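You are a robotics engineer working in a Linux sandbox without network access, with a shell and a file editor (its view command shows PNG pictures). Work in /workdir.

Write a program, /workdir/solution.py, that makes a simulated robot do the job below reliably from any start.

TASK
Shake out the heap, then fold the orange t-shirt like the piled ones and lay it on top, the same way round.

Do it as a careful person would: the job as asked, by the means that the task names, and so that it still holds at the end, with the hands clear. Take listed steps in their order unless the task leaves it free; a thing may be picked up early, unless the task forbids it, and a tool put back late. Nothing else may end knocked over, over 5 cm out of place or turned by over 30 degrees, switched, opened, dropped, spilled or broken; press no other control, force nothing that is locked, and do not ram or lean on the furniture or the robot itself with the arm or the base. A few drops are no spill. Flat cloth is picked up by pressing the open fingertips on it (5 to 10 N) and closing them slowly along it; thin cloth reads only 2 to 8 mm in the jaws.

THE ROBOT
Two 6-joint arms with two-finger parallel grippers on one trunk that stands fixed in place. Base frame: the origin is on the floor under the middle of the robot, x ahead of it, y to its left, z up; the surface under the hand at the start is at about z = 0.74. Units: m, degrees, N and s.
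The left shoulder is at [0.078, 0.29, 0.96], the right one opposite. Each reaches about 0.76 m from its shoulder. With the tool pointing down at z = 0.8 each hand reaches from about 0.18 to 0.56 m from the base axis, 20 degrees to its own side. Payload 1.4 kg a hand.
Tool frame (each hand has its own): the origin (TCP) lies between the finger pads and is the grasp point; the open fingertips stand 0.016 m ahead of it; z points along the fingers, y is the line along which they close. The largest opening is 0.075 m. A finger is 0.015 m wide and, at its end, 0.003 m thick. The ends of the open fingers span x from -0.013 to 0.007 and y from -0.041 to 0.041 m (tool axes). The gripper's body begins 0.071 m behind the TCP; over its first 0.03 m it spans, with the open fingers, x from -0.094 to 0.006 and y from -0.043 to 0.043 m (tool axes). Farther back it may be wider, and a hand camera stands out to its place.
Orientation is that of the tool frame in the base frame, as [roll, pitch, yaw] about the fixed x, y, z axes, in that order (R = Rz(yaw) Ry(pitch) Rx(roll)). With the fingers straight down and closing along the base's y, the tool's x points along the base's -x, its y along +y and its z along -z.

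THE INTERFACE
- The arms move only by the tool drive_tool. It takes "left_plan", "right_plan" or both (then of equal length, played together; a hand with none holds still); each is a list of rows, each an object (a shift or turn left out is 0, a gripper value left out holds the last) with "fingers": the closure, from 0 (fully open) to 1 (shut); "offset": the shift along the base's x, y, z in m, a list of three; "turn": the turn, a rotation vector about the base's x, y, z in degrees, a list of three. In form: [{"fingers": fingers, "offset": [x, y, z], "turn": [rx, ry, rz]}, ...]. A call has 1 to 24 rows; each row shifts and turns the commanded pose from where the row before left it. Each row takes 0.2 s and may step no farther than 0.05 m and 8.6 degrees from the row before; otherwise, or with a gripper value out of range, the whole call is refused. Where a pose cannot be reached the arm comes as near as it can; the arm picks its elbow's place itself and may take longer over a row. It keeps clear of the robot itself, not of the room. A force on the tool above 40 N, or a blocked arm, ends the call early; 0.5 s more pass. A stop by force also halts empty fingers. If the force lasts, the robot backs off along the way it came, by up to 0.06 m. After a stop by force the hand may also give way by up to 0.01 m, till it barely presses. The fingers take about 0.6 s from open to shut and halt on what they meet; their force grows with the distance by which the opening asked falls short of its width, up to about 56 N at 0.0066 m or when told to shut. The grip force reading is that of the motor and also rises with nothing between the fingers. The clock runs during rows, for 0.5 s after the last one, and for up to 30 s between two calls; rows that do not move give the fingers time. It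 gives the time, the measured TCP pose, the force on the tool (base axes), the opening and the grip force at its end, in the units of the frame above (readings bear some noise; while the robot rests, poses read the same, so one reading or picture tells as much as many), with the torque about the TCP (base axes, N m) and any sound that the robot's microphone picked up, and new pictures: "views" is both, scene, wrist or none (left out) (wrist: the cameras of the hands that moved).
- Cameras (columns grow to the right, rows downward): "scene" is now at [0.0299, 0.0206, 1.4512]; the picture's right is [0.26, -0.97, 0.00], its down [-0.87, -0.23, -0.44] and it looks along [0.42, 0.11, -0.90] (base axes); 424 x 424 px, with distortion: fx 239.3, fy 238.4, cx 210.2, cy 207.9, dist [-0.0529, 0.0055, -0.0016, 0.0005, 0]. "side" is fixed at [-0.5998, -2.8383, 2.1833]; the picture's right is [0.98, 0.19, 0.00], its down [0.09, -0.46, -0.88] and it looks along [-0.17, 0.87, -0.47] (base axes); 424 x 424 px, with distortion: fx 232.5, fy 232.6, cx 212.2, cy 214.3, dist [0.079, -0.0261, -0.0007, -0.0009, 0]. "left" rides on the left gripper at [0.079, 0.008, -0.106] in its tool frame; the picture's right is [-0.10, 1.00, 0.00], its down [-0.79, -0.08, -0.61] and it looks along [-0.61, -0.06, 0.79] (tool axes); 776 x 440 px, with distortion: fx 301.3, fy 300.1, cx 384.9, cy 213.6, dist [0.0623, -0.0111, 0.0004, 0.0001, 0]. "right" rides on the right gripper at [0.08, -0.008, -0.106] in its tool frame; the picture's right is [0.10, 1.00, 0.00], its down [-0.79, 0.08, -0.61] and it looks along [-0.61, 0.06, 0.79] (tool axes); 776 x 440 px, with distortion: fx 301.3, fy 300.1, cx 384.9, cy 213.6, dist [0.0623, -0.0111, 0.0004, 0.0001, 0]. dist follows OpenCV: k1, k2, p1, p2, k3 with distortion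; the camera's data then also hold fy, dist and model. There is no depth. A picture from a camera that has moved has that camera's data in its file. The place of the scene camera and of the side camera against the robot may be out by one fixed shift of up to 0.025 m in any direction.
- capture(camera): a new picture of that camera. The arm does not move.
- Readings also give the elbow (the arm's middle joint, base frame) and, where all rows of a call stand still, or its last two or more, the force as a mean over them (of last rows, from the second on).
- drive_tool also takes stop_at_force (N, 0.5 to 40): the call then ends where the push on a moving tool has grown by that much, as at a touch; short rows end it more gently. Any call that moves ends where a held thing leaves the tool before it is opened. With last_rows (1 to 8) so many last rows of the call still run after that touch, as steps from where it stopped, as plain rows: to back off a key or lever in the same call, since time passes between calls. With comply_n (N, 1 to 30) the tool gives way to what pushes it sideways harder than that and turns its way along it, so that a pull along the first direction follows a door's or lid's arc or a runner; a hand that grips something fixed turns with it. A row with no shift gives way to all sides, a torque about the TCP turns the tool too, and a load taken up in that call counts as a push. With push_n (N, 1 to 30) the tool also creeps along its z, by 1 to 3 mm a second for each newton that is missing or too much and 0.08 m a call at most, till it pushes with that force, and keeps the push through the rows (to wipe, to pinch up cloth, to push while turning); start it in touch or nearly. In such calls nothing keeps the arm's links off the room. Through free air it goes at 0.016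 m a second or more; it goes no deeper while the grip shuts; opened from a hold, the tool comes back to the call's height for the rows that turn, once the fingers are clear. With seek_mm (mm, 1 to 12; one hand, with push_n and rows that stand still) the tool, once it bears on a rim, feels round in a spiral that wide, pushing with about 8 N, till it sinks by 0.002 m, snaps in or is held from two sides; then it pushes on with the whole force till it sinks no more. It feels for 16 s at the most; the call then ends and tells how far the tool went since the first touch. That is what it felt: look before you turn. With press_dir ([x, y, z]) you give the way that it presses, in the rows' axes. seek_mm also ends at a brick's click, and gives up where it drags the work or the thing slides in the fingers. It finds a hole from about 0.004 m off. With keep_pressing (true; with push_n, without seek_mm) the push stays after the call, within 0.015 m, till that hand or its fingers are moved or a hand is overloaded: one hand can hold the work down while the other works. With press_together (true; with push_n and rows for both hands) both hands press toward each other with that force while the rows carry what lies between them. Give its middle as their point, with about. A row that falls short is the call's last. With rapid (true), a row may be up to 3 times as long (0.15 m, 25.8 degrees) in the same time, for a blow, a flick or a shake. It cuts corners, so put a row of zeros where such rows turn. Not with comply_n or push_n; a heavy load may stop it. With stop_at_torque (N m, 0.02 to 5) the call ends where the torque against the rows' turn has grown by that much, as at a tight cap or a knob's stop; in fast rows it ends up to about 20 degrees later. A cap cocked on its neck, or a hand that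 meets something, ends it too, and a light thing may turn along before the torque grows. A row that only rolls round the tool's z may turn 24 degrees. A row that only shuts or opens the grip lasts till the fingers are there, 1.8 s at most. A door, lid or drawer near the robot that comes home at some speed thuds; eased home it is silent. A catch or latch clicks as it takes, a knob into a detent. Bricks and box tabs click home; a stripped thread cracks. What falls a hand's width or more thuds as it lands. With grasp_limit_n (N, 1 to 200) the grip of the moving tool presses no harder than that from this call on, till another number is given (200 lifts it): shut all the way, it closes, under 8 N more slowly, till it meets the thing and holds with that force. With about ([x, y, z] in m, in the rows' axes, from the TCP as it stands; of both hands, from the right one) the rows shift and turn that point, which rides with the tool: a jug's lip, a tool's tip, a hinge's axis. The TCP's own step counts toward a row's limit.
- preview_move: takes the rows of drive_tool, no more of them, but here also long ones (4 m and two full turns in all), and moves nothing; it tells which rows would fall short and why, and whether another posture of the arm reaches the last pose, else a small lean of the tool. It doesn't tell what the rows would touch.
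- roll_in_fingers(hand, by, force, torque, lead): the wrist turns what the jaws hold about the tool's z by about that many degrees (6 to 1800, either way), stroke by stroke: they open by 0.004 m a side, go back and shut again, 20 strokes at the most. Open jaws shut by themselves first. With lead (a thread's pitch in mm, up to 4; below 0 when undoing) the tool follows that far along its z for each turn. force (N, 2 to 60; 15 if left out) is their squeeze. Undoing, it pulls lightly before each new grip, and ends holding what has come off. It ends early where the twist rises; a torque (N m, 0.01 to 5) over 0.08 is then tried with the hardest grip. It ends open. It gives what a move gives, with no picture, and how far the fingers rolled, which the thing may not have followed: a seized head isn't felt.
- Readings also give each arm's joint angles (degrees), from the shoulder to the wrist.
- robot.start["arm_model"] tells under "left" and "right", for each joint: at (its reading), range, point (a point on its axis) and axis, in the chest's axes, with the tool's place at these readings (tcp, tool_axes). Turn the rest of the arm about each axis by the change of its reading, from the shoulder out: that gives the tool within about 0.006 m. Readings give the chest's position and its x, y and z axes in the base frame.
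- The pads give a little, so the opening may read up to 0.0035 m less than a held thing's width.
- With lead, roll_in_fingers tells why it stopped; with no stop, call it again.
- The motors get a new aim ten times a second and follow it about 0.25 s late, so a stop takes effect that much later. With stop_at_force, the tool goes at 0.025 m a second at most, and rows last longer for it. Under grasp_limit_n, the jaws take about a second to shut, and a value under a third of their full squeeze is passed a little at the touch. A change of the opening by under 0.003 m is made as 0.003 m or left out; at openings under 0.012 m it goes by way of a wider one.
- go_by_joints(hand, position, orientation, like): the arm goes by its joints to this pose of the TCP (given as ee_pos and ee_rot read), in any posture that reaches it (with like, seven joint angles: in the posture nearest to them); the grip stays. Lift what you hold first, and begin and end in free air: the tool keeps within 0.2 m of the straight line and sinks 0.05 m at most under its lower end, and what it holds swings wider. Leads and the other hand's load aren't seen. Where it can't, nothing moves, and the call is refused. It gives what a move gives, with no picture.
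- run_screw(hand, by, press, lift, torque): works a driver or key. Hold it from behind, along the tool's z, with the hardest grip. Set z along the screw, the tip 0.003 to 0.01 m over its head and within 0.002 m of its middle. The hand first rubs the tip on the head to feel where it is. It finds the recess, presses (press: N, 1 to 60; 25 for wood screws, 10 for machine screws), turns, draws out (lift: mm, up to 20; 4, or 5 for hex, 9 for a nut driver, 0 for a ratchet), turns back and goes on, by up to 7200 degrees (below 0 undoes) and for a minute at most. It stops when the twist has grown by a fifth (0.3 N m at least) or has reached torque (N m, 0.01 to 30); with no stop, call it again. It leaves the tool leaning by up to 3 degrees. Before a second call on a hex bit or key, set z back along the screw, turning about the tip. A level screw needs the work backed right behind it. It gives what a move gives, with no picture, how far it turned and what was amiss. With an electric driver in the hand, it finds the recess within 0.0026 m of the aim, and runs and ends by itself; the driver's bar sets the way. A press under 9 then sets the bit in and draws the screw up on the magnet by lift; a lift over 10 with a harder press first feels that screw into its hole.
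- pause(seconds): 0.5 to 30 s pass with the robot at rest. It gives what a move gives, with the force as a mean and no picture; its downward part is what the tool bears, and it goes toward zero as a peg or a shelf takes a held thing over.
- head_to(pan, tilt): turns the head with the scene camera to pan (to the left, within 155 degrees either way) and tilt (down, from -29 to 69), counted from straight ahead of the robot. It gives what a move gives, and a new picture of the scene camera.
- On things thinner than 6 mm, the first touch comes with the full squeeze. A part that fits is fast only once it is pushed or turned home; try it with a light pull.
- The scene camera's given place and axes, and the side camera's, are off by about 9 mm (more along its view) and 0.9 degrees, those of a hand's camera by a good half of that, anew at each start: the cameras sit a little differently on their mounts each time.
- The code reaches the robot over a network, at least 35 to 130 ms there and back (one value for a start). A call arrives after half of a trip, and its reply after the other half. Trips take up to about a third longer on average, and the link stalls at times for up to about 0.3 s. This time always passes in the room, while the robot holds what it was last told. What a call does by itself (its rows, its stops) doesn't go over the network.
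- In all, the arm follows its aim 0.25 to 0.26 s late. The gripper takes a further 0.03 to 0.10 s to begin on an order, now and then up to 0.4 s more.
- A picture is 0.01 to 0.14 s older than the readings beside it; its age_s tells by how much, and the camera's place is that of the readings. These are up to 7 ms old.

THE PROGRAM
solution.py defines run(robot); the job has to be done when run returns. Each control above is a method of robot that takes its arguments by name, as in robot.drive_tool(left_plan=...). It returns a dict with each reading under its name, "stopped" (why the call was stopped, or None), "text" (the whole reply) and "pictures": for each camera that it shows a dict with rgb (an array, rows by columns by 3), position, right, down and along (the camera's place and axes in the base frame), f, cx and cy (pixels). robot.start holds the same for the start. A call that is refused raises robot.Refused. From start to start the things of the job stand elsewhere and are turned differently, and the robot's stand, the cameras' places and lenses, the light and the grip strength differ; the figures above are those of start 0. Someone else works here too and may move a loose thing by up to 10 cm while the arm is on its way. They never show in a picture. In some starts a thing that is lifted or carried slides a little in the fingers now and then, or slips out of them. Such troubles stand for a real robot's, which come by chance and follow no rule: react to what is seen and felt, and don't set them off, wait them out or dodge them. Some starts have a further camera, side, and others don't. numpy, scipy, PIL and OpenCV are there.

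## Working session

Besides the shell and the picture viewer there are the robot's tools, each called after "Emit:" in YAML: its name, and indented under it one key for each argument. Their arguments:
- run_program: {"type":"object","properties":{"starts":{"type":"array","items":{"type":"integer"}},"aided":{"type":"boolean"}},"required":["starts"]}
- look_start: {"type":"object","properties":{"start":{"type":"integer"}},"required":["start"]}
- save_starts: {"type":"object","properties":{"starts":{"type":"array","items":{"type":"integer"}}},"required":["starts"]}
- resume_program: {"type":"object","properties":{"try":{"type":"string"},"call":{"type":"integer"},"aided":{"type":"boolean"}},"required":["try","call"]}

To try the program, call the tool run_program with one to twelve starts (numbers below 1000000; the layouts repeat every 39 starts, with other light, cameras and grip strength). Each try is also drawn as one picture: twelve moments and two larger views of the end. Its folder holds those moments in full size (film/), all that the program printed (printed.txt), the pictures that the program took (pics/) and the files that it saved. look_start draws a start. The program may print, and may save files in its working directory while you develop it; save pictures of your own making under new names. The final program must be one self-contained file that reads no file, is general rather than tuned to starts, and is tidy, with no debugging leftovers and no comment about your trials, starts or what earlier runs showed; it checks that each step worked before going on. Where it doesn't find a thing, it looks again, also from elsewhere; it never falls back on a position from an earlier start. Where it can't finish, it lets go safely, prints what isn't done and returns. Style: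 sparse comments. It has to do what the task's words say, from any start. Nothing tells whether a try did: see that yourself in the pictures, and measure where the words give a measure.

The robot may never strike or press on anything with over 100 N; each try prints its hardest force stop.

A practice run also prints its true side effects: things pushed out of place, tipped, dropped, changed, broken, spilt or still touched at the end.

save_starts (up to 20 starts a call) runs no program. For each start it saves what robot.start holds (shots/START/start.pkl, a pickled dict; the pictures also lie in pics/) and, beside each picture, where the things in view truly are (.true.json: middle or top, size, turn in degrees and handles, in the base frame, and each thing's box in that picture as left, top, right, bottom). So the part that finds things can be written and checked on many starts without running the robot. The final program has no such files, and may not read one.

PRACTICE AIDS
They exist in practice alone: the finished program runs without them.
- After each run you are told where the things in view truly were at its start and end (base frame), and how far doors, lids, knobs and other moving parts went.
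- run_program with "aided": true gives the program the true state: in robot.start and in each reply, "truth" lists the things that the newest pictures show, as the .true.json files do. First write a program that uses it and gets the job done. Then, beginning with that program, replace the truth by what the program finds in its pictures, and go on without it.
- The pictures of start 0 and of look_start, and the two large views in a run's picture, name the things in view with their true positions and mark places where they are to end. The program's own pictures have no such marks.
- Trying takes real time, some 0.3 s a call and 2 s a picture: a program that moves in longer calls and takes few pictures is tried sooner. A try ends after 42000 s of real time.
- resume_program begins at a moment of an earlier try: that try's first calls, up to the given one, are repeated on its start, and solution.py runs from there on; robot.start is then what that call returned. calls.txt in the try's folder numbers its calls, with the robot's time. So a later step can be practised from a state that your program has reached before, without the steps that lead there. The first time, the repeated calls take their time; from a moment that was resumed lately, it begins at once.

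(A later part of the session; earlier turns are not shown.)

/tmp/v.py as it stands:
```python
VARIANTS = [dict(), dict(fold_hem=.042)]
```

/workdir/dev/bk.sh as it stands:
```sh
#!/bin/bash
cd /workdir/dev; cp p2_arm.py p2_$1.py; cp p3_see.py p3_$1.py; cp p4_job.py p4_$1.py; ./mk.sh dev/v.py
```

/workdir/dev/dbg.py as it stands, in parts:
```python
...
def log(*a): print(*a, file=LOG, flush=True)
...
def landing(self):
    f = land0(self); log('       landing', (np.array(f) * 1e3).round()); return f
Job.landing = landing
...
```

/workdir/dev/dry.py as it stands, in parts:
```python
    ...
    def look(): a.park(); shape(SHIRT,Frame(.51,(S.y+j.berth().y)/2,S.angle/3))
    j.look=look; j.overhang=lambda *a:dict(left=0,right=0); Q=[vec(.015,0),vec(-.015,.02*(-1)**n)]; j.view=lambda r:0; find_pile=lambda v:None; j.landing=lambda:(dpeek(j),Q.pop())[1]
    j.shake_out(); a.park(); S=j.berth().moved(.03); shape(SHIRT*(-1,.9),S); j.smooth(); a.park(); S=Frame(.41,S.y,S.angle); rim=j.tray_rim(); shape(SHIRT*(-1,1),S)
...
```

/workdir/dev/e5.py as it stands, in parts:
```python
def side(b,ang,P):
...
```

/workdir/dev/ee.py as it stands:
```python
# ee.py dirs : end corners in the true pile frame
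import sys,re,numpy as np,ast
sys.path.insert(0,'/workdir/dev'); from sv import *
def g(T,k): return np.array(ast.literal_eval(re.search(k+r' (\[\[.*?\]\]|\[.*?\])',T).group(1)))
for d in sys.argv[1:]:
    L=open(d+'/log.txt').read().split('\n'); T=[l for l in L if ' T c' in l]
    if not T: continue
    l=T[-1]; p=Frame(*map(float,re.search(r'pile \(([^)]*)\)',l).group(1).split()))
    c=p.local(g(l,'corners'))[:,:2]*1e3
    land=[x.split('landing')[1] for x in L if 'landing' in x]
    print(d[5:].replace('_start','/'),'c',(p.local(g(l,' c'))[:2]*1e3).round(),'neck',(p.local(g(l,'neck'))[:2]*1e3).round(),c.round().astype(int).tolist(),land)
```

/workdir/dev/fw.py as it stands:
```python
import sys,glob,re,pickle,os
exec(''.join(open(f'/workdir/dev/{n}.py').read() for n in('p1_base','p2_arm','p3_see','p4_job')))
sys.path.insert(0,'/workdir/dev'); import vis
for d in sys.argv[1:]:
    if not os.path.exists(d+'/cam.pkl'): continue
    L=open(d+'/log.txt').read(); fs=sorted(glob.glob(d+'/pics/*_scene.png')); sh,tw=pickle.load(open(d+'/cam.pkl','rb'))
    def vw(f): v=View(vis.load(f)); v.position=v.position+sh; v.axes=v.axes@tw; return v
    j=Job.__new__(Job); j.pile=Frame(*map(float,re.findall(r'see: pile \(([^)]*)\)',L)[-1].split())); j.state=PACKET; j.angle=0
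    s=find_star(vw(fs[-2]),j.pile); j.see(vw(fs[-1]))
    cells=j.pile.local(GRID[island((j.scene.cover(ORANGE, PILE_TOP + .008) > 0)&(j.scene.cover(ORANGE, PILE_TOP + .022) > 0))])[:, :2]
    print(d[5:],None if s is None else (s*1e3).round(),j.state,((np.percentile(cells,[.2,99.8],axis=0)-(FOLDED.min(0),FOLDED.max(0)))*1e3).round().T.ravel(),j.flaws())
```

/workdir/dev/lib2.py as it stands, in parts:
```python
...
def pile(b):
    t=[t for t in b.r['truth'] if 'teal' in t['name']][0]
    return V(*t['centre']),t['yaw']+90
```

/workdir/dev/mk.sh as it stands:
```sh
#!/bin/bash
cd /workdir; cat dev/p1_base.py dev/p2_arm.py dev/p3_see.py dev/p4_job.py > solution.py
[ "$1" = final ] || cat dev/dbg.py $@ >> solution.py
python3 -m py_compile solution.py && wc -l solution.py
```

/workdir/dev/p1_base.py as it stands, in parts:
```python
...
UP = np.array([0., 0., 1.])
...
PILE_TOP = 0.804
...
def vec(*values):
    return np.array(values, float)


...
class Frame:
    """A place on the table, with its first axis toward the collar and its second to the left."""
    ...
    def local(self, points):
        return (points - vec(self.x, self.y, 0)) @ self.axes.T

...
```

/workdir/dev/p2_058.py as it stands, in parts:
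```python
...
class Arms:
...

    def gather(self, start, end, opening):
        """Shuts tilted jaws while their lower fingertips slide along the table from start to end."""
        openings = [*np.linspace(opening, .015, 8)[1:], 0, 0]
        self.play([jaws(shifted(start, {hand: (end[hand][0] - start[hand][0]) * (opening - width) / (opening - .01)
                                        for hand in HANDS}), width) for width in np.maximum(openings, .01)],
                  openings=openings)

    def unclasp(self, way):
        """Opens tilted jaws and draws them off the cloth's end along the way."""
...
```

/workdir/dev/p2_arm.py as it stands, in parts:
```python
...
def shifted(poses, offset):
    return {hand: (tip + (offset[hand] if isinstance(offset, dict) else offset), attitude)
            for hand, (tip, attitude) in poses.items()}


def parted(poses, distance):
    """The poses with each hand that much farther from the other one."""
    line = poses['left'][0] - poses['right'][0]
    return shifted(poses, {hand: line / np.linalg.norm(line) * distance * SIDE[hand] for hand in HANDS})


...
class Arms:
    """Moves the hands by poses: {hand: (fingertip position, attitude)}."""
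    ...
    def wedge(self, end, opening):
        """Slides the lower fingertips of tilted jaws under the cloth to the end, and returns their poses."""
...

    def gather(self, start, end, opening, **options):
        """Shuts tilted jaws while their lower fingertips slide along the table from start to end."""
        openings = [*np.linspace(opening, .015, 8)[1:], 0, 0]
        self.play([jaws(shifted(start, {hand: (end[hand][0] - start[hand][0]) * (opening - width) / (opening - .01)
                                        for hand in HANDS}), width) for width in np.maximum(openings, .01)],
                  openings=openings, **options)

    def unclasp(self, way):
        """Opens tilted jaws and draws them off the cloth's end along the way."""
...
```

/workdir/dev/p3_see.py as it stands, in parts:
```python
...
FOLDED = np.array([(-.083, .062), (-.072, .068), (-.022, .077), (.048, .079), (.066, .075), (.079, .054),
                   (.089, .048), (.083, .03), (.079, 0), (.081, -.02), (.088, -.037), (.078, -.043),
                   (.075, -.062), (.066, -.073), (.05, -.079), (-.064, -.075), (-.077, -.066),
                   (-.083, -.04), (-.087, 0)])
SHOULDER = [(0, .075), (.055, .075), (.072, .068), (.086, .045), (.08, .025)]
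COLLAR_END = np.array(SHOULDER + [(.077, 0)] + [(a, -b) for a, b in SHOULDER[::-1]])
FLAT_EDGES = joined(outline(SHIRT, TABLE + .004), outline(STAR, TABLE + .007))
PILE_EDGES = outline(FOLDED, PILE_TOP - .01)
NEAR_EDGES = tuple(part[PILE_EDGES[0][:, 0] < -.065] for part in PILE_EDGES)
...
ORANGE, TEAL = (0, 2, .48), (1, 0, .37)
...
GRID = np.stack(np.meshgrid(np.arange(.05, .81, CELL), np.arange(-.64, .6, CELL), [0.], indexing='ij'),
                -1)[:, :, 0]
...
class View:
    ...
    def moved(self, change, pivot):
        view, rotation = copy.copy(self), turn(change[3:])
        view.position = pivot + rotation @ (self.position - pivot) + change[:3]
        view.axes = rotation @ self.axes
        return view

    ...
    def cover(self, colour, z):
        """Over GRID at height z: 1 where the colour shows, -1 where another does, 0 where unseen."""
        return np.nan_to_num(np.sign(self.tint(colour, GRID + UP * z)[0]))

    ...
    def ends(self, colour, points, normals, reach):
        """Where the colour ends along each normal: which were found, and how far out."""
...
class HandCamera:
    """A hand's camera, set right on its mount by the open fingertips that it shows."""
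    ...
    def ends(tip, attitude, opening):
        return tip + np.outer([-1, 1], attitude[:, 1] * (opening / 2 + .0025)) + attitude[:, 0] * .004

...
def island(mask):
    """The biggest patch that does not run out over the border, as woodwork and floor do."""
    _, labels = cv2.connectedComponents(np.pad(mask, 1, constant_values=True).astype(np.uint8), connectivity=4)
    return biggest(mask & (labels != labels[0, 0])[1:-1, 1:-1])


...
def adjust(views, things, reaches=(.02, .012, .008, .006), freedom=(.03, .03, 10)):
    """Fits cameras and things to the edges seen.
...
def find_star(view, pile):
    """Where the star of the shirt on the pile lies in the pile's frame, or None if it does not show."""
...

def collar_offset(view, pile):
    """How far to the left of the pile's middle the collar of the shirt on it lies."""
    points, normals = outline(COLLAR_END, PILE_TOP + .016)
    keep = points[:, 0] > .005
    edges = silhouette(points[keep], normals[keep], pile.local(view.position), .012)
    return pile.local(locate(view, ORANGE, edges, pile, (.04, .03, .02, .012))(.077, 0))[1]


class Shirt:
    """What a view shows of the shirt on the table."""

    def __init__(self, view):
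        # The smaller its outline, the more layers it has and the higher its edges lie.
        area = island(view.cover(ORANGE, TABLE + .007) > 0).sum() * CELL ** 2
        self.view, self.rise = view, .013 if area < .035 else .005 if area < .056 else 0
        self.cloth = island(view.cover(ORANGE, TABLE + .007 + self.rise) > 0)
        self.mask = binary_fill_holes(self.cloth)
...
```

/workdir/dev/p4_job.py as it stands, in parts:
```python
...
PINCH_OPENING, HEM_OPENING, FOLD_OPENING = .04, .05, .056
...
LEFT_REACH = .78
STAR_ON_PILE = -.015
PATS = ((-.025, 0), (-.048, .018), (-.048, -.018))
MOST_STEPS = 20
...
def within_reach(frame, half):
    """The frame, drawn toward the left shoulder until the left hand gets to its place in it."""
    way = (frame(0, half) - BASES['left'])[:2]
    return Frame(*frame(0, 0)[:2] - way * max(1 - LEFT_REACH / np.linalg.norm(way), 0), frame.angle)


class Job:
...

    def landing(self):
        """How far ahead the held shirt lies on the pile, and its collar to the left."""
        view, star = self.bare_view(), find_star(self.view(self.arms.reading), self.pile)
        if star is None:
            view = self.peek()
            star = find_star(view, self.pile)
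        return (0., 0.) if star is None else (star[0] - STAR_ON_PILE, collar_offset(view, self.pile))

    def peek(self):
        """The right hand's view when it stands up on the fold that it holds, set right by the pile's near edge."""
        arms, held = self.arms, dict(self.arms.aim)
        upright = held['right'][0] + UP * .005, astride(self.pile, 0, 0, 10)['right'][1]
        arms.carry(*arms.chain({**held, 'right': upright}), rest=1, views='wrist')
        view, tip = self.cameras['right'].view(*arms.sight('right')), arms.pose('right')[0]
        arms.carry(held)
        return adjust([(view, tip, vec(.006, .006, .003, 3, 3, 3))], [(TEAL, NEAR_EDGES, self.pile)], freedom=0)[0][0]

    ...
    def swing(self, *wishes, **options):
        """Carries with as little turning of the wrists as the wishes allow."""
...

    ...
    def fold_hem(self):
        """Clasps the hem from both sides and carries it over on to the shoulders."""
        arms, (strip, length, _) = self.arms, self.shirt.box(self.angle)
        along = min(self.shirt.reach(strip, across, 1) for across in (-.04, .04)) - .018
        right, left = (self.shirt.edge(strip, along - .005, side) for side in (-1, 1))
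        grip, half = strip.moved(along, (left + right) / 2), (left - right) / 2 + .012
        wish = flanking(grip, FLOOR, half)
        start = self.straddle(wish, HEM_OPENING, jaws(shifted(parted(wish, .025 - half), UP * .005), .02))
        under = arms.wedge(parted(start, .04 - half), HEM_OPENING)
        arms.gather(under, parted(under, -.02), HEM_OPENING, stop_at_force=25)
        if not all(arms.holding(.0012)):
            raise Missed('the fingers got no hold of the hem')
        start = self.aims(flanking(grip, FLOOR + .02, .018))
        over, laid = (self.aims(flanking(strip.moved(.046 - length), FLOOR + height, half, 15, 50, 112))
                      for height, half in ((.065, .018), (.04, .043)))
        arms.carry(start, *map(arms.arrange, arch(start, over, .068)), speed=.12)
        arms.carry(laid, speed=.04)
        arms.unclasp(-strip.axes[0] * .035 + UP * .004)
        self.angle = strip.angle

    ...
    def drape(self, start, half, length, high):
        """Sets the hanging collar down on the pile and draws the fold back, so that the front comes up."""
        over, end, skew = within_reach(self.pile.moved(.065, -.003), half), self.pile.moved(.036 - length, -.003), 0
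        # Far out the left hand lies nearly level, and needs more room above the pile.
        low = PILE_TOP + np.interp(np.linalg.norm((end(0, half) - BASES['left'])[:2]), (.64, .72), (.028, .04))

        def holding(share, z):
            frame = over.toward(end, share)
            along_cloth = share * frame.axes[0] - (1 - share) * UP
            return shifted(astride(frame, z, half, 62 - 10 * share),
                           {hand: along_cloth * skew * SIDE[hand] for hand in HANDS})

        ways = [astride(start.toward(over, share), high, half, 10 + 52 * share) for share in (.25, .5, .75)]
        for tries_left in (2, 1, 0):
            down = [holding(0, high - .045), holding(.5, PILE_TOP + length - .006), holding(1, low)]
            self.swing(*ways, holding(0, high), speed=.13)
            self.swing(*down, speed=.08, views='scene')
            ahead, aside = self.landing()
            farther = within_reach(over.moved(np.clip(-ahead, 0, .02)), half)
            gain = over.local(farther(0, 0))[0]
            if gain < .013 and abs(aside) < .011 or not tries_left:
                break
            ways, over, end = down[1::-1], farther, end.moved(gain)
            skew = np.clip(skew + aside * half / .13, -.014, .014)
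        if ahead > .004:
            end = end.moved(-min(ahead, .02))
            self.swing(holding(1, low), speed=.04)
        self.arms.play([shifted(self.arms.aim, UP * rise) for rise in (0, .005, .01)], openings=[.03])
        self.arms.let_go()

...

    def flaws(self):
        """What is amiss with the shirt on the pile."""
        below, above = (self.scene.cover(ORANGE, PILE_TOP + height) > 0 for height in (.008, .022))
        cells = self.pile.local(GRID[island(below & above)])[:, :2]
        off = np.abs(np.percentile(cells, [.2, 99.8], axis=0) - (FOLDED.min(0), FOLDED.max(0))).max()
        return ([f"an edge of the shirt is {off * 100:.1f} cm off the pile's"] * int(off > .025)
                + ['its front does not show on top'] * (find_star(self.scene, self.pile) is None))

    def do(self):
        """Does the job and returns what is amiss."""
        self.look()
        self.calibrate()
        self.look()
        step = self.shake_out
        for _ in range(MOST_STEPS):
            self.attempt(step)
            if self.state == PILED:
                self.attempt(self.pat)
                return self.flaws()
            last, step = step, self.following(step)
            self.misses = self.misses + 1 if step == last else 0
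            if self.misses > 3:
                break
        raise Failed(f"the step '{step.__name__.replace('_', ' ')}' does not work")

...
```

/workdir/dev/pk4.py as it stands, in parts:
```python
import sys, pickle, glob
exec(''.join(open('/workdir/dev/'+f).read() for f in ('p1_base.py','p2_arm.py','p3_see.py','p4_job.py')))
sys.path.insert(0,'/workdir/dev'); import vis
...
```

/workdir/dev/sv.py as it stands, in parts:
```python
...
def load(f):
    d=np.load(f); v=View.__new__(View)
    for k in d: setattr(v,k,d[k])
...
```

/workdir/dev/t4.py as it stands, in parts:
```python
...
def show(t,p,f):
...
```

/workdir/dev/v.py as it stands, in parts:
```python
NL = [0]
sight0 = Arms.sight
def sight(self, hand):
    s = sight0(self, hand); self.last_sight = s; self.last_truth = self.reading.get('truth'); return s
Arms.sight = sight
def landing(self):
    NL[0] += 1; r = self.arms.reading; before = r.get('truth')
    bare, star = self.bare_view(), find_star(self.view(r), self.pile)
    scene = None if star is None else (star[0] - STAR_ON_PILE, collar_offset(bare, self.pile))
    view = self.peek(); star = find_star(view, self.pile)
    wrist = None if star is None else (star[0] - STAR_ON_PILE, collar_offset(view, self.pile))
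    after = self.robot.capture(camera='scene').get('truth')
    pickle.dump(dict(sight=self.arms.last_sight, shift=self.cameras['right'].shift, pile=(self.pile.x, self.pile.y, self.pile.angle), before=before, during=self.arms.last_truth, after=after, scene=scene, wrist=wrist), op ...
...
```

```bash
cd /workdir; python3 dev/pk3.py runs/059_start*/peek*.pkl; python3 dev/pk4.py runs/059_start*/peek*.pkl | head -4; python3 dev/ee.py runs/059_start* | cut -c1-200
```

```text
158:1  neck    90   -41 c    -4    -4 rot  -22 | scene    12   -24 | star    -3    -1 side   -8 (10) far   -1 slope  -16  dtip [ 8. -7.  0.]
158:2  neck    92   -34 c    -0    -4 rot  -18 | scene    14   -19 | star    -2    -6 side   -9 (8) far   -3 slope  -12  dtip [ 8. -7.  0.]
158:3  neck    93   -24 c    -1    -4 rot  -12 | scene    14    -8 | star    -4    -1 side   -7 (10) far   -6 slope   -9  dtip [ 8. -7.  0.]
159:1  neck    64    10 c   -32     1 rot    5 | scene      -      | star   -34     1 side    9 (9) far  -30 slope   12  dtip [-5. -3. -0.]
159:2  neck    82   -12 c   -12    -2 rot   -6 | scene    -9     3 | star   -12    -2 side   -7 (12) far  -12 slope   -2  dtip [-5. -1.  0.]
162:1  neck    95    24 c    -2     9 rot    9 | scene     5    20 | star   -14    12 side   14 (12) far  -30 slope   18  dtip [9. 1. 0.]
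162:2  neck    96    11 c    -4     5 rot    3 | scene     1    11 | star   -20    12 side   12 (12) far  -29 slope   10  dtip [10. -0.  0.]
167:1  neck    68    15 c    -6    11 rot    3 | scene    -7     3 | star   -25    21 side   11 (8) far  -10 slope   -1  dtip [10.  0.  0.]
169:1  neck    64     7 c   -17     1 rot    4 | scene      -      | star   -23     3 side    2 (12) far  -12 slope    3  dtip [-1. -1.  0.]
173:1  neck    95    18 c    -4     9 rot    5 | scene      -      | star   -11    18 side   14 (6) far    8 slope   17  dtip [6. 8. 1.]
173:2  neck    93    -5 c    -6     3 rot   -5 | scene      -      | star   -16     9 side    3 (7) far    3 slope    4  dtip [ 6. 10.  1.]
173:3  neck    94   -17 c    -3    -1 rot   -9 | scene      -      | star   -10     9 side   -9 (4) far    3 slope   -1  dtip [6. 9. 1.]
178:1  neck    74     7 c     0     6 rot    1 | scene   -12    11 | star      -      side    6 (12) far  -20 slope   10  dtip [14. -5.  0.]
179:1  neck    80     2 c   -15    -3 rot    3 | scene      -      | star   -29    -3 side  nan (0) far  -16 slope    7  dtip [ 1. -3.  0.]
179:2  neck    96    -4 c     2    -3 rot   -0 | scene      -      | star   -11    -6 side  nan (0) far  -11 slope   -1  dtip [ 1. -3.  0.]
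179:3  neck    91   -22 c     1    -8 rot   -9 | scene      -      | star   -14    -8 side  nan (0) far  -11 slope   -5  dtip [ 1. -4.  0.]
180:1  neck    93    20 c    -8    21 rot   -0 | scene   -13    31 | star   -21    25 side   16 (12) far   -2 slope    1  dtip [-1. 10.  1.]
180:2  neck    96    -3 c     4    15 rot  -11 | scene     4    12 | star   -13    10 side   -6 (8) far   -6 slope    4  dtip [1. 1. 0.]
180:3  neck    98    -5 c     5    14 rot  -12 | scene     8    12 | star    -3    23 side   -1 (10) far   -4 slope   -3  dtip [-1. 11.  1.]
181:1  neck    96    21 c    -2     5 rot    9 | scene      -      | star   -12     2 side    7 (12) far  -16 slope    7  dtip [2. 4. 1.]
186:1  neck    85   -15 c    -8    -1 rot   -9 | scene      -      | star   -20     1 side  nan (0) far  -10 slope   -8  dtip [ -0. -15.   2.]
186:2  neck    89   -25 c    -2    -2 rot  -14 | scene      -      | star   -12     9 side  nan (0) far  -11 slope   -7  dtip [ -0. -14.   1.]
187:1  neck    72    32 c   -19     5 rot   16 | scene    -3    33 | star   -25     7 side   10 (12) far   -3 slope   16  dtip [4. 2. 0.]
187:2  neck    80    -6 c   -12    -4 rot   -2 | scene     4    -3 | star   -24    11 side    2 (12) far   -4 slope   -7  dtip [2. 5. 1.]
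('raw', 0.04) n=23 | c_al [0.545 0.003] sd 6.7 | c_ac [0.383 0.001] sd 6.6 | s [0.323 0.054 0.001] sd 6.6 | n_al [ 0.827 -0.34   0.1  ] sd 8.5
('raw', 0.055) n=23 | c_al [0.545 0.003] sd 6.7 | c_ac [0.383 0.001] sd 6.6 | s [ 0.208  0.071 -0.   ] sd 4.3 | n_al [ 0.806 -0.338  0.099] sd 8.5
('6/3', 0.04) n=23 | c_al [0.777 0.006] sd 5.1 | c_ac [ 0.658 -0.001] sd 4.0 | s [ 0.713  0.043 -0.004] sd 4.8 | n_al [ 0.918 -0.029  0.101] sd 7.2
('6/3', 0.055) n=23 | c_al [0.777 0.006] sd 5.1 | c_ac [ 0.658 -0.001] sd 4.0 | s [ 0.578  0.058 -0.005] sd 4.2 | n_al [0.902 0.01  0.101] sd 7.2
059/158 c [-9. -4.] neck [ 91. -28.] [[-62, 70], [-90, -72], [89, -75], [95, 69]] ['>peek>carry t=223/2865 | l [ 0.352 -0.256  0.85 ] e[ -3 -12  12] F[-1  4  0] g0.0061 | r [ 0.383 -0.336  0.849] e[-1
059/159 c [-20.  -1.] neck [ 79. -12.] [[-94, -65], [65, -89], [72, 76], [-95, 62]] ['>peek>carry t=223/2770 | l [ 0.258 -0.246  0.839] e[ 0 -4  6] F[-2  3  0] g0.0072 | r [ 0.263 -0.344  0.84 ] e[ 0 
059/162 c [-5.  6.] neck [97. 10.] [[-80, 61], [-78, -63], [92, -67], [94, 80]] ['>peek>carry t=248/3103 | l [ 0.289 -0.221  0.833] e[ 4 -3  1] F[ 2 -3  0] g0.0066 | r [ 0.289 -0.315  0.837] e[-2  2  
059/167 c [-10.  14.] neck [69. 13.] [[-64, 91], [-91, -43], [61, -76], [88, 70]] ['>peek>carry t=251/3192 | l [ 0.429 -0.35   0.848] e[-3 -4  7] F[ 4 -8 -1] g0.0070 | r [ 0.444 -0.426  0.853] e[-8  7
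059/169 c [-25.   5.] neck [60. 11.] [[-101, 71], [-95, -69], [63, -67], [57, 89]] ['>peek>carry t=228/2902 | l [ 0.261 -0.28   0.841] e[ 8 -4  9] F[-1  4  0] g0.0064 | r [ 0.297 -0.364  0.839] e[-5  
059/173 c [-7.  0.] neck [ 93. -18.] [[-71, 81], [-95, -43], [77, -86], [99, 69]] ['>peek>carry t=252/3394 | l [ 0.255 -0.356  0.848] e[ 7 -3 11] F[-2  7  0] g0.0068 | r [ 0.287 -0.44   0.856] e[ 0  3
059/178 c [-4.  7.] neck [68.  7.] [[-82, 66], [-82, -60], [71, -71], [70, 89]] ['>peek>carry t=237/3269 | l [ 0.323 -0.197  0.84 ] e[ 4 -3  7] F[0 2 2] g0.0062 | r [ 0.34  -0.285  0.827] e[-4  2 -2] 
059/179 c [-1. -9.] neck [ 92. -26.] [[-74, 63], [-84, -74], [96, -74], [88, 70]] ['>peek>carry t=237/3066 | l [ 0.223 -0.218  0.844] e[ 2 -9 10] F[-2  3  0] g0.0074 | r [ 0.249 -0.306  0.836] e[-2  1
059/180 c [-2. 18.] neck [95. -4.] [[-60, 97], [-99, -23], [66, -84], [104, 74]] ['>peek>carry t=223/2859 | l [ 0.268 -0.349  0.848] e[-4 -1  8] F[-1  2  0] g0.0074 | r [ 0.282 -0.437  0.848] e[-2  3 
059/181 c [-5.  6.] neck [95. 21.] [[-91, 59], [-83, -64], [90, -75], [81, 89]] ['>peek>carry t=246/3128 | l [ 0.257 -0.247  0.841] e[ 3 -4  8] F[-1  6  0] g0.0065 | r [ 0.263 -0.345  0.838] e[-1  1 -
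059/186 c [-5.  0.] neck [ 89. -25.] [[-89, -59], [88, -73], [90, 70], [-67, 77]] ['>peek>carry t=258/3107 | l [ 0.227 -0.304  0.848] e[-1 -7 11] F[-3  4  0] g0.0068 | r [ 0.233 -0.377  0.845] e[1 4 5
059/187 c [-20.  -3.] neck [76. -6.] [[-83, 55], [-102, -61], [61, -83], [72, 63]] ['>peek>carry t=225/3006 | l [ 0.28  -0.179  0.84 ] e[ 0 -2  7] F[-2  3  0] g0.0068 | r [ 0.297 -0.272  0.849] e[ 0 -
```

View /workdir/m.png

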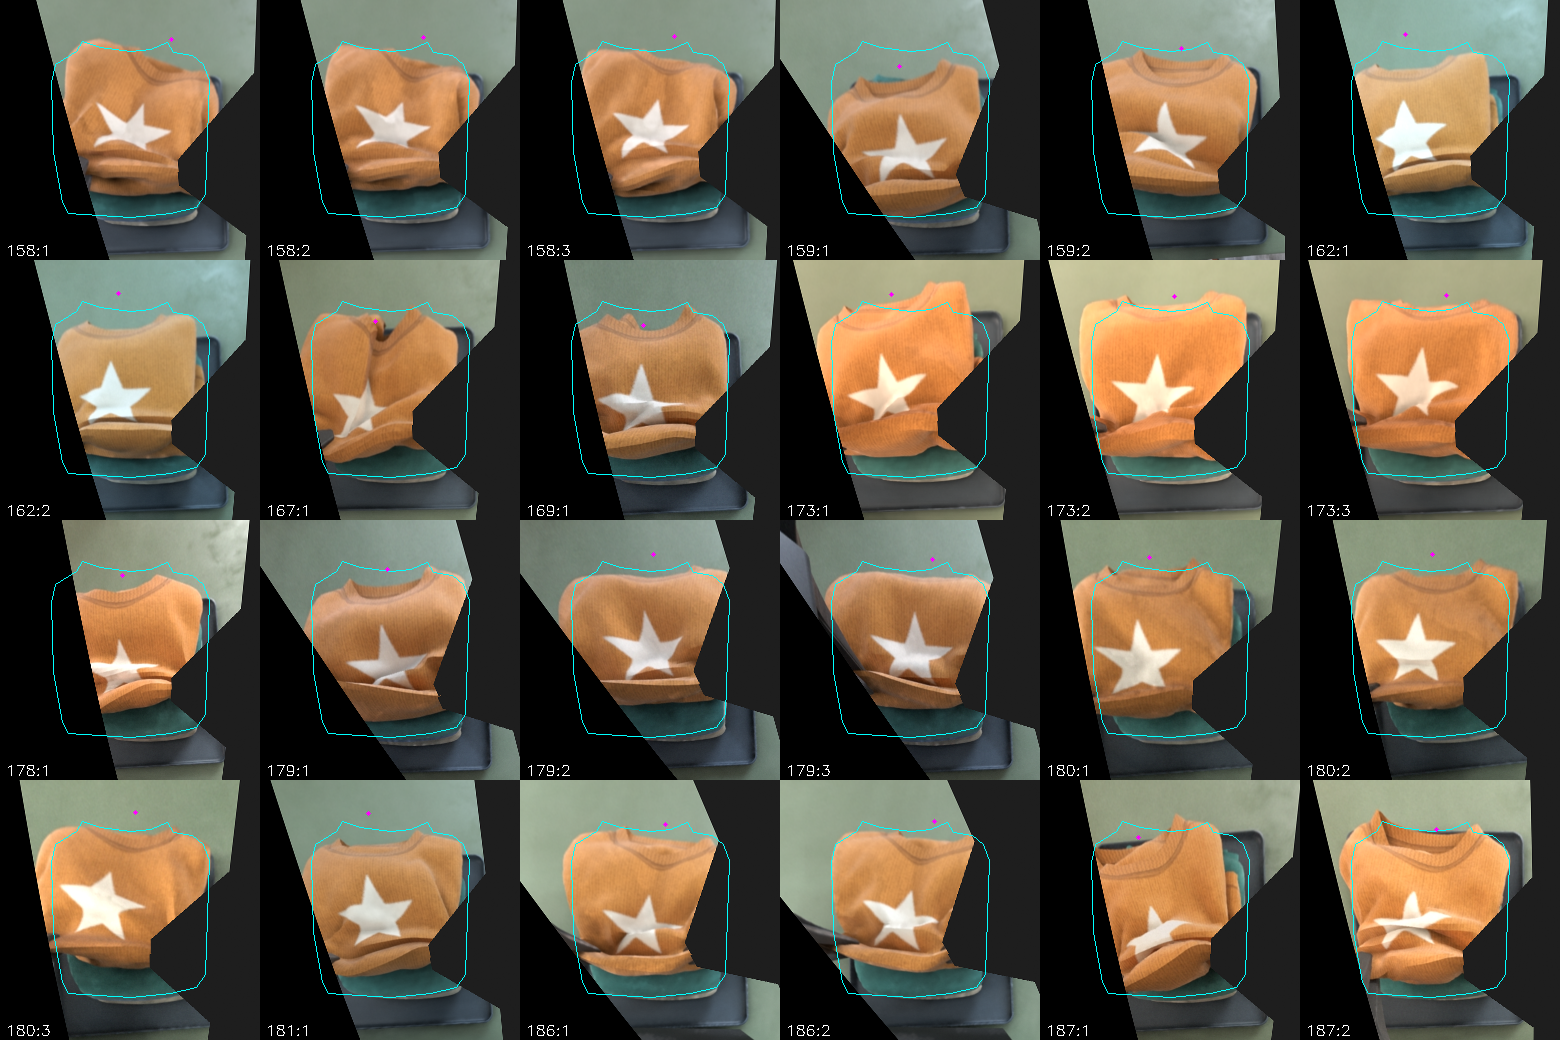

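```bash
cd /workdir; for d in runs/059_start*; do echo $d; grep "landing.*scene" $d/log.txt; done; sed -n 1,60p dev/sv.py
```

```text
runs/059_start158
       landing [ 12. -24.] scene [ 12. -24.] wrist [12. -4.]
       landing [ 14. -19.] scene [ 14. -19.] wrist [ 14. -19.]
       landing [14. -8.] scene [14. -8.] wrist [13.  5.]
runs/059_start159
       landing [-19.  50.] scene None wrist [-19.  50.]
       landing [-9.  3.] scene [-9.  3.] wrist [  3. -12.]
runs/059_start162
       landing [ 5. 20.] scene [ 5. 20.] wrist [ 1. 24.]
       landing [ 1. 11.] scene [ 1. 11.] wrist [-5. 11.]
runs/059_start167
       landing [-7.  3.] scene [-7.  3.] wrist [-10.   8.]
runs/059_start169
       landing [-9.  1.] scene None wrist [-9.  1.]
runs/059_start173
       landing [ 4. 23.] scene None wrist [ 4. 23.]
       landing [-1. 16.] scene None wrist [-1. 16.]
       landing [ 5. 10.] scene None wrist [ 5. 10.]
runs/059_start178
       landing [-12.  11.] scene [-12.  11.] wrist None
runs/059_start179
       landing [-14.  -0.] scene None wrist [-14.  -0.]
       landing [ 4. 60.] scene None wrist [ 4. 60.]
       landing [ 1. -0.] scene None wrist [ 1. -0.]
runs/059_start180
       landing [-13.  31.] scene [-13.  31.] wrist [-6. 14.]
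       landing [ 4. 12.] scene [ 4. 12.] wrist [  2. -16.]
       landing [ 8. 12.] scene [ 8. 12.] wrist [12. 13.]
runs/059_start181
       landing [ 1. 10.] scene None wrist [ 1. 10.]
runs/059_start186
       landing [-7. 13.] scene None wrist [-7. 13.]
       landing [3. 1.] scene None wrist [3. 1.]
runs/059_start187
       landing [-3. 33.] scene [-3. 33.] wrist [-10.  33.]
       landing [ 4. -3.] scene [ 4. -3.] wrist [-9. -0.]
# sv.py mode idx cols dirs : calibrated top views; mode t (table) or p (pile)
import sys,glob,re
exec(''.join(open(f'/workdir/dev/{n}.py').read() for n in('p1_base','p2_arm','p3_see')))
def load(f):
    d=np.load(f); v=View.__new__(View)
    for k in d: setattr(v,k,d[k])
    v.rgb=v.rgb.astype(np.float32)+3; return v
def rect(v,fr,z,a,b,s):
    A,B=np.meshgrid(np.arange(a[1],a[0],-s),np.arange(b[1],b[0],-s),indexing='ij')
    px=v.project(fr.world(np.stack([A,B,A*0+z],-1))).astype(np.float32)
    return np.ascontiguousarray(cv2.remap(v.rgb,px,None,cv2.INTER_CUBIC).clip(0,255).astype(np.uint8))
def sheet(ims,cols):
    while len(ims)%cols: ims.append(ims[0]*0)
    cv2.imwrite('/workdir/m.png',np.vstack([np.hstack(ims[i:i+cols]) for i in range(0,len(ims),cols)])[:,:,::-1])
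if __name__=='__main__':
    mode=sys.argv[1]; idx=eval(sys.argv[2]+','); ims=[]
    for d in sys.argv[4:]:
        fs=sorted(glob.glob(d+'/see*.npz'))
        for i in idx:
            f=fs[min(i,len(fs)-1)]; v=load(f)
            im=rect(v,Frame(0,0,0),.746,(.2,.7),(-.16,.38),.0015)
            cv2.putText(im,d.split('start')[-1]+':'+f[-7:-4],(2,12),0,.45,(255,255,0),1); ims.append(im)
    sheet(ims,int(sys.argv[3]))
```

```bash
cd /workdir/dev; python3 - <<'E'
import re
def sub(f,a,b):
    s=open(f).read(); assert s.count(a)==1,(f,a,s.count(a)); open(f,'w').write(s.replace(a,b))
# p2
sub('p2_arm.py','def gather(self, start, end, opening, **options):','def gather(self, start, end, opening):')
sub('p2_arm.py','openings=openings, **options)\n\n    def unclasp','openings=openings)\n\n    def unclasp')
# p3
sub('p3_see.py','''SHOULDER = [(0, .075), (.055, .075), (.072, .068), (.086, .045), (.08, .025)]
COLLAR_END = np.array(SHOULDER + [(.077, 0)] + [(a, -b) for a, b in SHOULDER[::-1]])
''','')
s=open('p3_see.py').read(); i=s.index('def collar_offset'); j=s.index('class Shirt:')
s=s[:i]+'''def shoulder_slope(view, pile, middle):
    """How steeply the far edge of the shirt on the pile rises toward the right, or None if it does not show."""
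    across = np.linspace(-.055, .055, 21)
    points = np.array([pile(.075, middle + b, PILE_TOP + .016) for b in across])
    found, offsets = view.ends(ORANGE, points, points * 0 + pile.axes[0], .045)
    return -np.polyfit(across[found], offsets[found], 1)[0] if found.sum() > 10 else None


'''+s[j:]; open('p3_see.py','w').write(s)
# p4
s=open('p4_job.py').read(); i=s.index('    def landing(self):'); j=s.index('    def peek(self):')
s=s[:i]+'''    def landing(self):
        """How far the held shirt lies ahead of its place on the pile and to the left, and its turn (radians)."""
        scene = self.view(self.arms.reading)
        for view in (self.peek(), scene):
            star = find_star(view, self.pile)
            if star is not None:
                slope = shoulder_slope(view, self.pile, star[1]) if view is not scene else None
                return star[0] - STAR_ON_PILE, .66 * star[1], 0 if slope is None else slope - SQUARE_SLOPE
        return 0, 0, 0

'''+s[j:]; open('p4_job.py','w').write(s)
sub('p4_job.py','STAR_ON_PILE = -.015\n','STAR_ON_PILE, SQUARE_SLOPE = -.015, .09\n')
sub('p4_job.py','under = arms.wedge(parted(start, .04 - half), HEM_OPENING)','under = arms.wedge(shifted(parted(start, .04 - half), UP * .003), HEM_OPENING)')
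sub('p4_job.py','HEM_OPENING, stop_at_force=25)','HEM_OPENING)')
E
cat > pk5.py <<'E'
import sys, pickle, glob
exec(''.join(open('/workdir/dev/'+f).read() for f in ('p1_base.py','p2_arm.py','p3_see.py','p4_job.py')))
sys.path.insert(0,'/workdir/dev'); import vis
def tr(T):
    o=[t for t in T if 'orange' in t['name']][0]; p=[t for t in T if 'teal' in t['name']]
    return o,(Frame(*p[0]['centre'][:2],p[0]['yaw']+90) if p else None)
R=[]
for f in sys.argv[1:]:
    d=pickle.load(open(f,'rb')); pile=Frame(*d['pile']); P=tr(d['during'])[1] or pile
    o=tr(d['during'])[0]; n=P.local(np.array(o['neck'])); c=P.local(np.array(o['centre']))
    cam=HandCamera.__new__(HandCamera); cam.shift=d['shift']; v0=cam.view(*d['sight']); tip=d['sight'][1]
    v=adjust([(v0,tip,vec(.006,.006,.003,3,3,3))],[(TEAL,NEAR_EDGES,pile)],freedom=0)[0][0]
    s=find_star(v,pile)
    name=f.split('runs/')[-1][:-4].replace('/peek',':').replace('_start','/')
    if s is None: print(name,'none'); continue
    sl=shoulder_slope(v,pile,s[1]); t=np.nan if sl is None else sl-SQUARE_SLOPE
    rot=np.arctan2(*(n-c)[1::-1])
    print('%-10s ahead %4.0f (%4.0f) aside %4.0f (%4.0f) turn %5.2f (%5.2f) neck %4.0f'%(name,(s[0]-STAR_ON_PILE)*1e3,c[0]*1e3,s[1]*660,c[1]*1e3,t,rot,n[1]*1e3)); R.append([s[0]-STAR_ON_PILE,c[0],s[1]*.66,c[1],t,rot])
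R=np.array(R); R=R[np.isfinite(R).all(1)]
for i in (0,2,4): w=np.polyfit(R[:,i],R[:,i+1],1); print(w.round(3),(np.polyval(w,R[:,i])-R[:,i+1]).std().round(4))
E
cd ..; python3 dev/pk5.py runs/059_start*/peek*.pkl
```

```text
059/158:1  ahead   12 (  -4) aside   -1 (  -4) turn -0.35 (-0.38) neck  -41
059/158:2  ahead   13 (  -0) aside   -4 (  -4) turn -0.30 (-0.31) neck  -34
059/158:3  ahead   11 (  -1) aside   -0 (  -4) turn -0.24 (-0.21) neck  -24
059/159:1  ahead  -19 ( -32) aside    1 (   1) turn  0.11 ( 0.09) neck   10
059/159:2  ahead    3 ( -12) aside   -2 (  -2) turn -0.11 (-0.11) neck  -12
059/162:1  ahead    1 (  -2) aside    8 (   9) turn  0.15 ( 0.15) neck   24
059/162:2  ahead   -5 (  -4) aside    8 (   5) turn  0.00 ( 0.06) neck   11
059/167:1  ahead  -10 (  -6) aside   14 (  11) turn -0.09 ( 0.05) neck   15
059/169:1  ahead   -8 ( -17) aside    2 (   1) turn -0.02 ( 0.07) neck    7
059/173:1  ahead    4 (  -4) aside   12 (   9) turn  0.19 ( 0.10) neck   18
059/173:2  ahead   -1 (  -6) aside    6 (   3) turn -0.05 (-0.08) neck   -5
059/173:3  ahead    5 (  -3) aside    6 (  -1) turn -0.14 (-0.16) neck  -17
059/178:1 none
059/179:1  ahead  -14 ( -15) aside   -2 (  -3) turn  0.06 ( 0.05) neck    2
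059/179:2  ahead    4 (   2) aside   -4 (  -3) turn -0.07 (-0.01) neck   -4
059/179:3  ahead    1 (   1) aside   -5 (  -8) turn -0.19 (-0.16) neck  -22
059/180:1  ahead   -6 (  -8) aside   16 (  21) turn -0.01 (-0.00) neck   20
059/180:2  ahead    2 (   4) aside    6 (  15) turn -0.02 (-0.19) neck   -3
059/180:3  ahead   12 (   5) aside   15 (  14) turn -0.15 (-0.21) neck   -5
059/181:1  ahead    3 (  -2) aside    2 (   5) turn  0.03 ( 0.16) neck   21
059/186:1  ahead   -5 (  -8) aside    1 (  -1) turn -0.20 (-0.16) neck  -15
059/186:2  ahead    3 (  -2) aside    6 (  -2) turn -0.20 (-0.25) neck  -25
059/187:1  ahead  -10 ( -19) aside    5 (   5) turn  0.22 ( 0.29) neck   32
059/187:2  ahead   -9 ( -12) aside    8 (  -4) turn -0.24 (-0.03) neck   -6
[ 0.777 -0.006] 0.0051
[ 0.997 -0.001] 0.004
[0.945 0.014] 0.0787
```

```bash
cd /workdir/dev; python3 - <<'E'
def sub(f,a,b):
    s=open(f).read(); assert s.count(a)==1,(f,a,s.count(a)); open(f,'w').write(s.replace(a,b))
sub('p4_job.py','''        over, end, skew = within_reach(self.pile.moved(.065, -.003), half), self.pile.moved(.036 - length, -.003), 0
''','''        over, end, skew = within_reach(self.pile.moved(.065, -.005), half), self.pile.moved(.036 - length, -.005), 0
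''')
sub('p4_job.py','''            self.swing(*down, speed=.08, views='scene')
            ahead, aside = self.landing()
            farther = within_reach(over.moved(np.clip(-ahead, 0, .02)), half)
            gain = over.local(farther(0, 0))[0]
            if gain < .013 and abs(aside) < .011 or not tries_left:
                break
            ways, over, end = down[1::-1], farther, end.moved(gain)
            skew = np.clip(skew + aside * half / .13, -.014, .014)
''','''            self.swing(*down, speed=.08, views='scene')
            ahead, aside, turned = self.landing()
            # One hand held back against the other turns the shirt, and also moves it to the side.
            more = np.clip(skew + .045 * turned, -.014, .014) - skew
            shift = np.clip(.45 * more - aside, -.015, .015)
            better = within_reach(over.moved(np.clip(-ahead, 0, .02), shift), half)
            gain = over.local(better(0, 0))[0]
            if gain < .008 and max(abs(aside), abs(aside + .07 * turned)) < .014 or not tries_left:
                break
            ways, over, end, skew = down[1::-1], better, end.moved(gain, shift), skew + more
''')
s=open('p4_job.py').read(); i=s.index('    def flaws(self):'); j=s.index('    def do(self):')
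s=s[:i]+'''    def flaws(self):
        """What is amiss with the shirt on the pile."""
        scene = self.scene
        beyond = (np.abs(self.pile.local(GRID)[..., :2]) - FOLDED.max(0)).max(-1)
        shirt = island((scene.cover(ORANGE, PILE_TOP + .008) > 0) & (scene.cover(ORANGE, PILE_TOP + .022) > 0))
        faults = {'the shirt sticks out beyond the pile': (beyond[shirt] > .02).sum() > 10,
                  'the shirt does not cover the pile': (beyond[scene.cover(TEAL, PILE_TOP) > 0] < -.025).sum() > 10,
                  'the front of the shirt does not show on top': find_star(scene, self.pile) is None}
        return [fault for fault, found in faults.items() if found]

'''+s[j:]; open('p4_job.py','w').write(s)
sub('dry.py',"Q=[vec(.015,0),vec(-.015,.02*(-1)**n)]","Q=[vec(.015,0,0),vec(-.015,.015*(-1)**n,.25*(-1)**(n//2))]")
sub('dbg.py',"log('       landing', (np.array(f) * 1e3).round()); return f","log('       landing', (np.array(f) * 1e3).round()); return f")
open('v.py','w').write('''NL = [0]
sight0 = Arms.sight
def sight(self, hand):
    s = sight0(self, hand); self.last_sight = s; self.last_truth = self.reading.get('truth'); return s
Arms.sight = sight
land1 = Job.landing
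def landing(self):
    NL[0] += 1; f = land1(self)
    pickle.dump(dict(sight=self.arms.last_sight, shift=self.cameras['right'].shift, pile=(self.pile.x, self.pile.y, self.pile.angle), during=self.arms.last_truth, scene=None, wrist=f), open('peek%d.pkl' % NL[0], 'wb'))
    return f
Job.landing = landing
''')
E
cd ..; python3 dev/fw.py runs/059_start* runs/054_start* runs/05[5-8]_start* 2>&1 | cut -c1-170 | tail -70; (time python3 dev/dry.py 0 3 6 11 13 17) 2>&1 | cut -c1-400
```

```text
059_start158 [-25.   1.] 6 [-2. -3. -5.  9.] []
059_start159 [-36.   5.] 6 [-16.  -9.  -1.  -0.] []
059_start162 [-18.  16.] 6 [-1. -8. 11.  4.] []
059_start167 [-31.  18.] 6 [ -9. -16.   8.   3.] []
059_start169 [-51.  10.] 6 [-18. -26.  10.   7.] []
059_start173 [-21.   7.] 6 [-13.   2.  -3.   1.] []
059_start178 [-41.  10.] 6 [ -1. -12.   7.   9.] []
059_start179 [-18.  -7.] 6 [-0. -5. -8. -8.] []
059_start180 [-26.  21.] 6 [-13.  -7.   1.  15.] []
059_start181 [-22.  13.] 6 [-1. -4. 13. 10.] []
059_start186 [-18.   3.] 6 [-4. -0. -4. -5.] []
059_start187 [-36.   2.] 6 [-11. -11.   4.  -6.] []
054_start20 [-24.   0.] 6 [  6. -10.   3.  -2.] []
054_start21 [-24.  18.] 6 [ 0. -6. 14.  9.] []
054_start22 [-19.   8.] 6 [ 6. -7. 14. 13.] []
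054_start23 [-28.  13.] 6 [-2. -5.  6.  9.] []
054_start24 [-24.   2.] 6 [-6. -2.  8.  5.] []
054_start25 [-38.  19.] 6 [-11. -21.  20.  16.] []
054_start26 [-21.  12.] 6 [ -1. -10.   7.   0.] []
054_start27 [-14.   0.] 6 [ 14. -10.  -3.   7.] []
054_start28 [-16.  21.] 6 [ -3. -14.  17.   8.] []
054_start29 [-18.  -3.] 6 [ 6. -5.  3. -6.] []
054_start30 [-19.   8.] 6 [-8. -2.  7.  3.] []
054_start31 [-19.   7.] 6 [ 7. -3.  7. 12.] []
057_start41 [-21.   7.] 6 [-7. -5. 14. -4.] []
057_start43 [-25.   7.] 6 [ 0. -7. -1. 11.] []
057_start52 [-65.  12.] 6 [-22. -36.  20.   6.] ['the shirt does not cover the pile']
057_start61 [-19.   5.] 6 [-19.  -5.  -1.   2.] []
057_start63 [-21.   6.] 6 [-5. -1.  8.  3.] []
057_start64 [-38.   1.] 6 [-19.  -9.  -3.   1.] []
057_start65 [-20.  17.] 6 [-3. -5. -5. -3.] []
057_start68 [-26.   3.] 6 [-4. -5.  6. -9.] []
057_start69 [-32.   8.] 6 [-15.  -8.   1.  -2.] []
058_start42 [-24.   3.] 6 [  2. -41.  10.   3.] []
058_start45 [-20.   8.] 6 [11. -4.  3.  9.] []
058_start49 [-22.   5.] 6 [ 4. -1. -3. 14.] []
058_start52 [-57.  11.] 6 [-22. -26.  15.   9.] ['the shirt sticks out beyond the pile']
058_start56 [-31.  22.] 6 [-12.  -4.  32.  30.] ['the shirt sticks out beyond the pile']
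058_start60 [-24.  15.] 6 [  3. -20.  14.  13.] []
058_start62 [-35.   8.] 6 [-11.  -7.   2.   9.] []
058_start63 [-38.  12.] 6 [-16. -13.  17.  14.] []
058_start64 [-40.   9.] 6 [-12. -15.   0.   4.] []
058_start69 [-35.  22.] 6 [-19.  -5.  20.  17.] []
058_start70 [-29.  10.] 6 [-20.  -5.   6.   9.] []
0 t 186 {}
3 t 200 {}
6 t 200 {}
11 t 200 {}
13 t 203 {}
17 t 201 {}

real	0m52.122s
user	0m45.808s
sys	0m6.455s
```

```bash
cd /workdir; dev/bk.sh 060
```

```text
1411 solution.py
```

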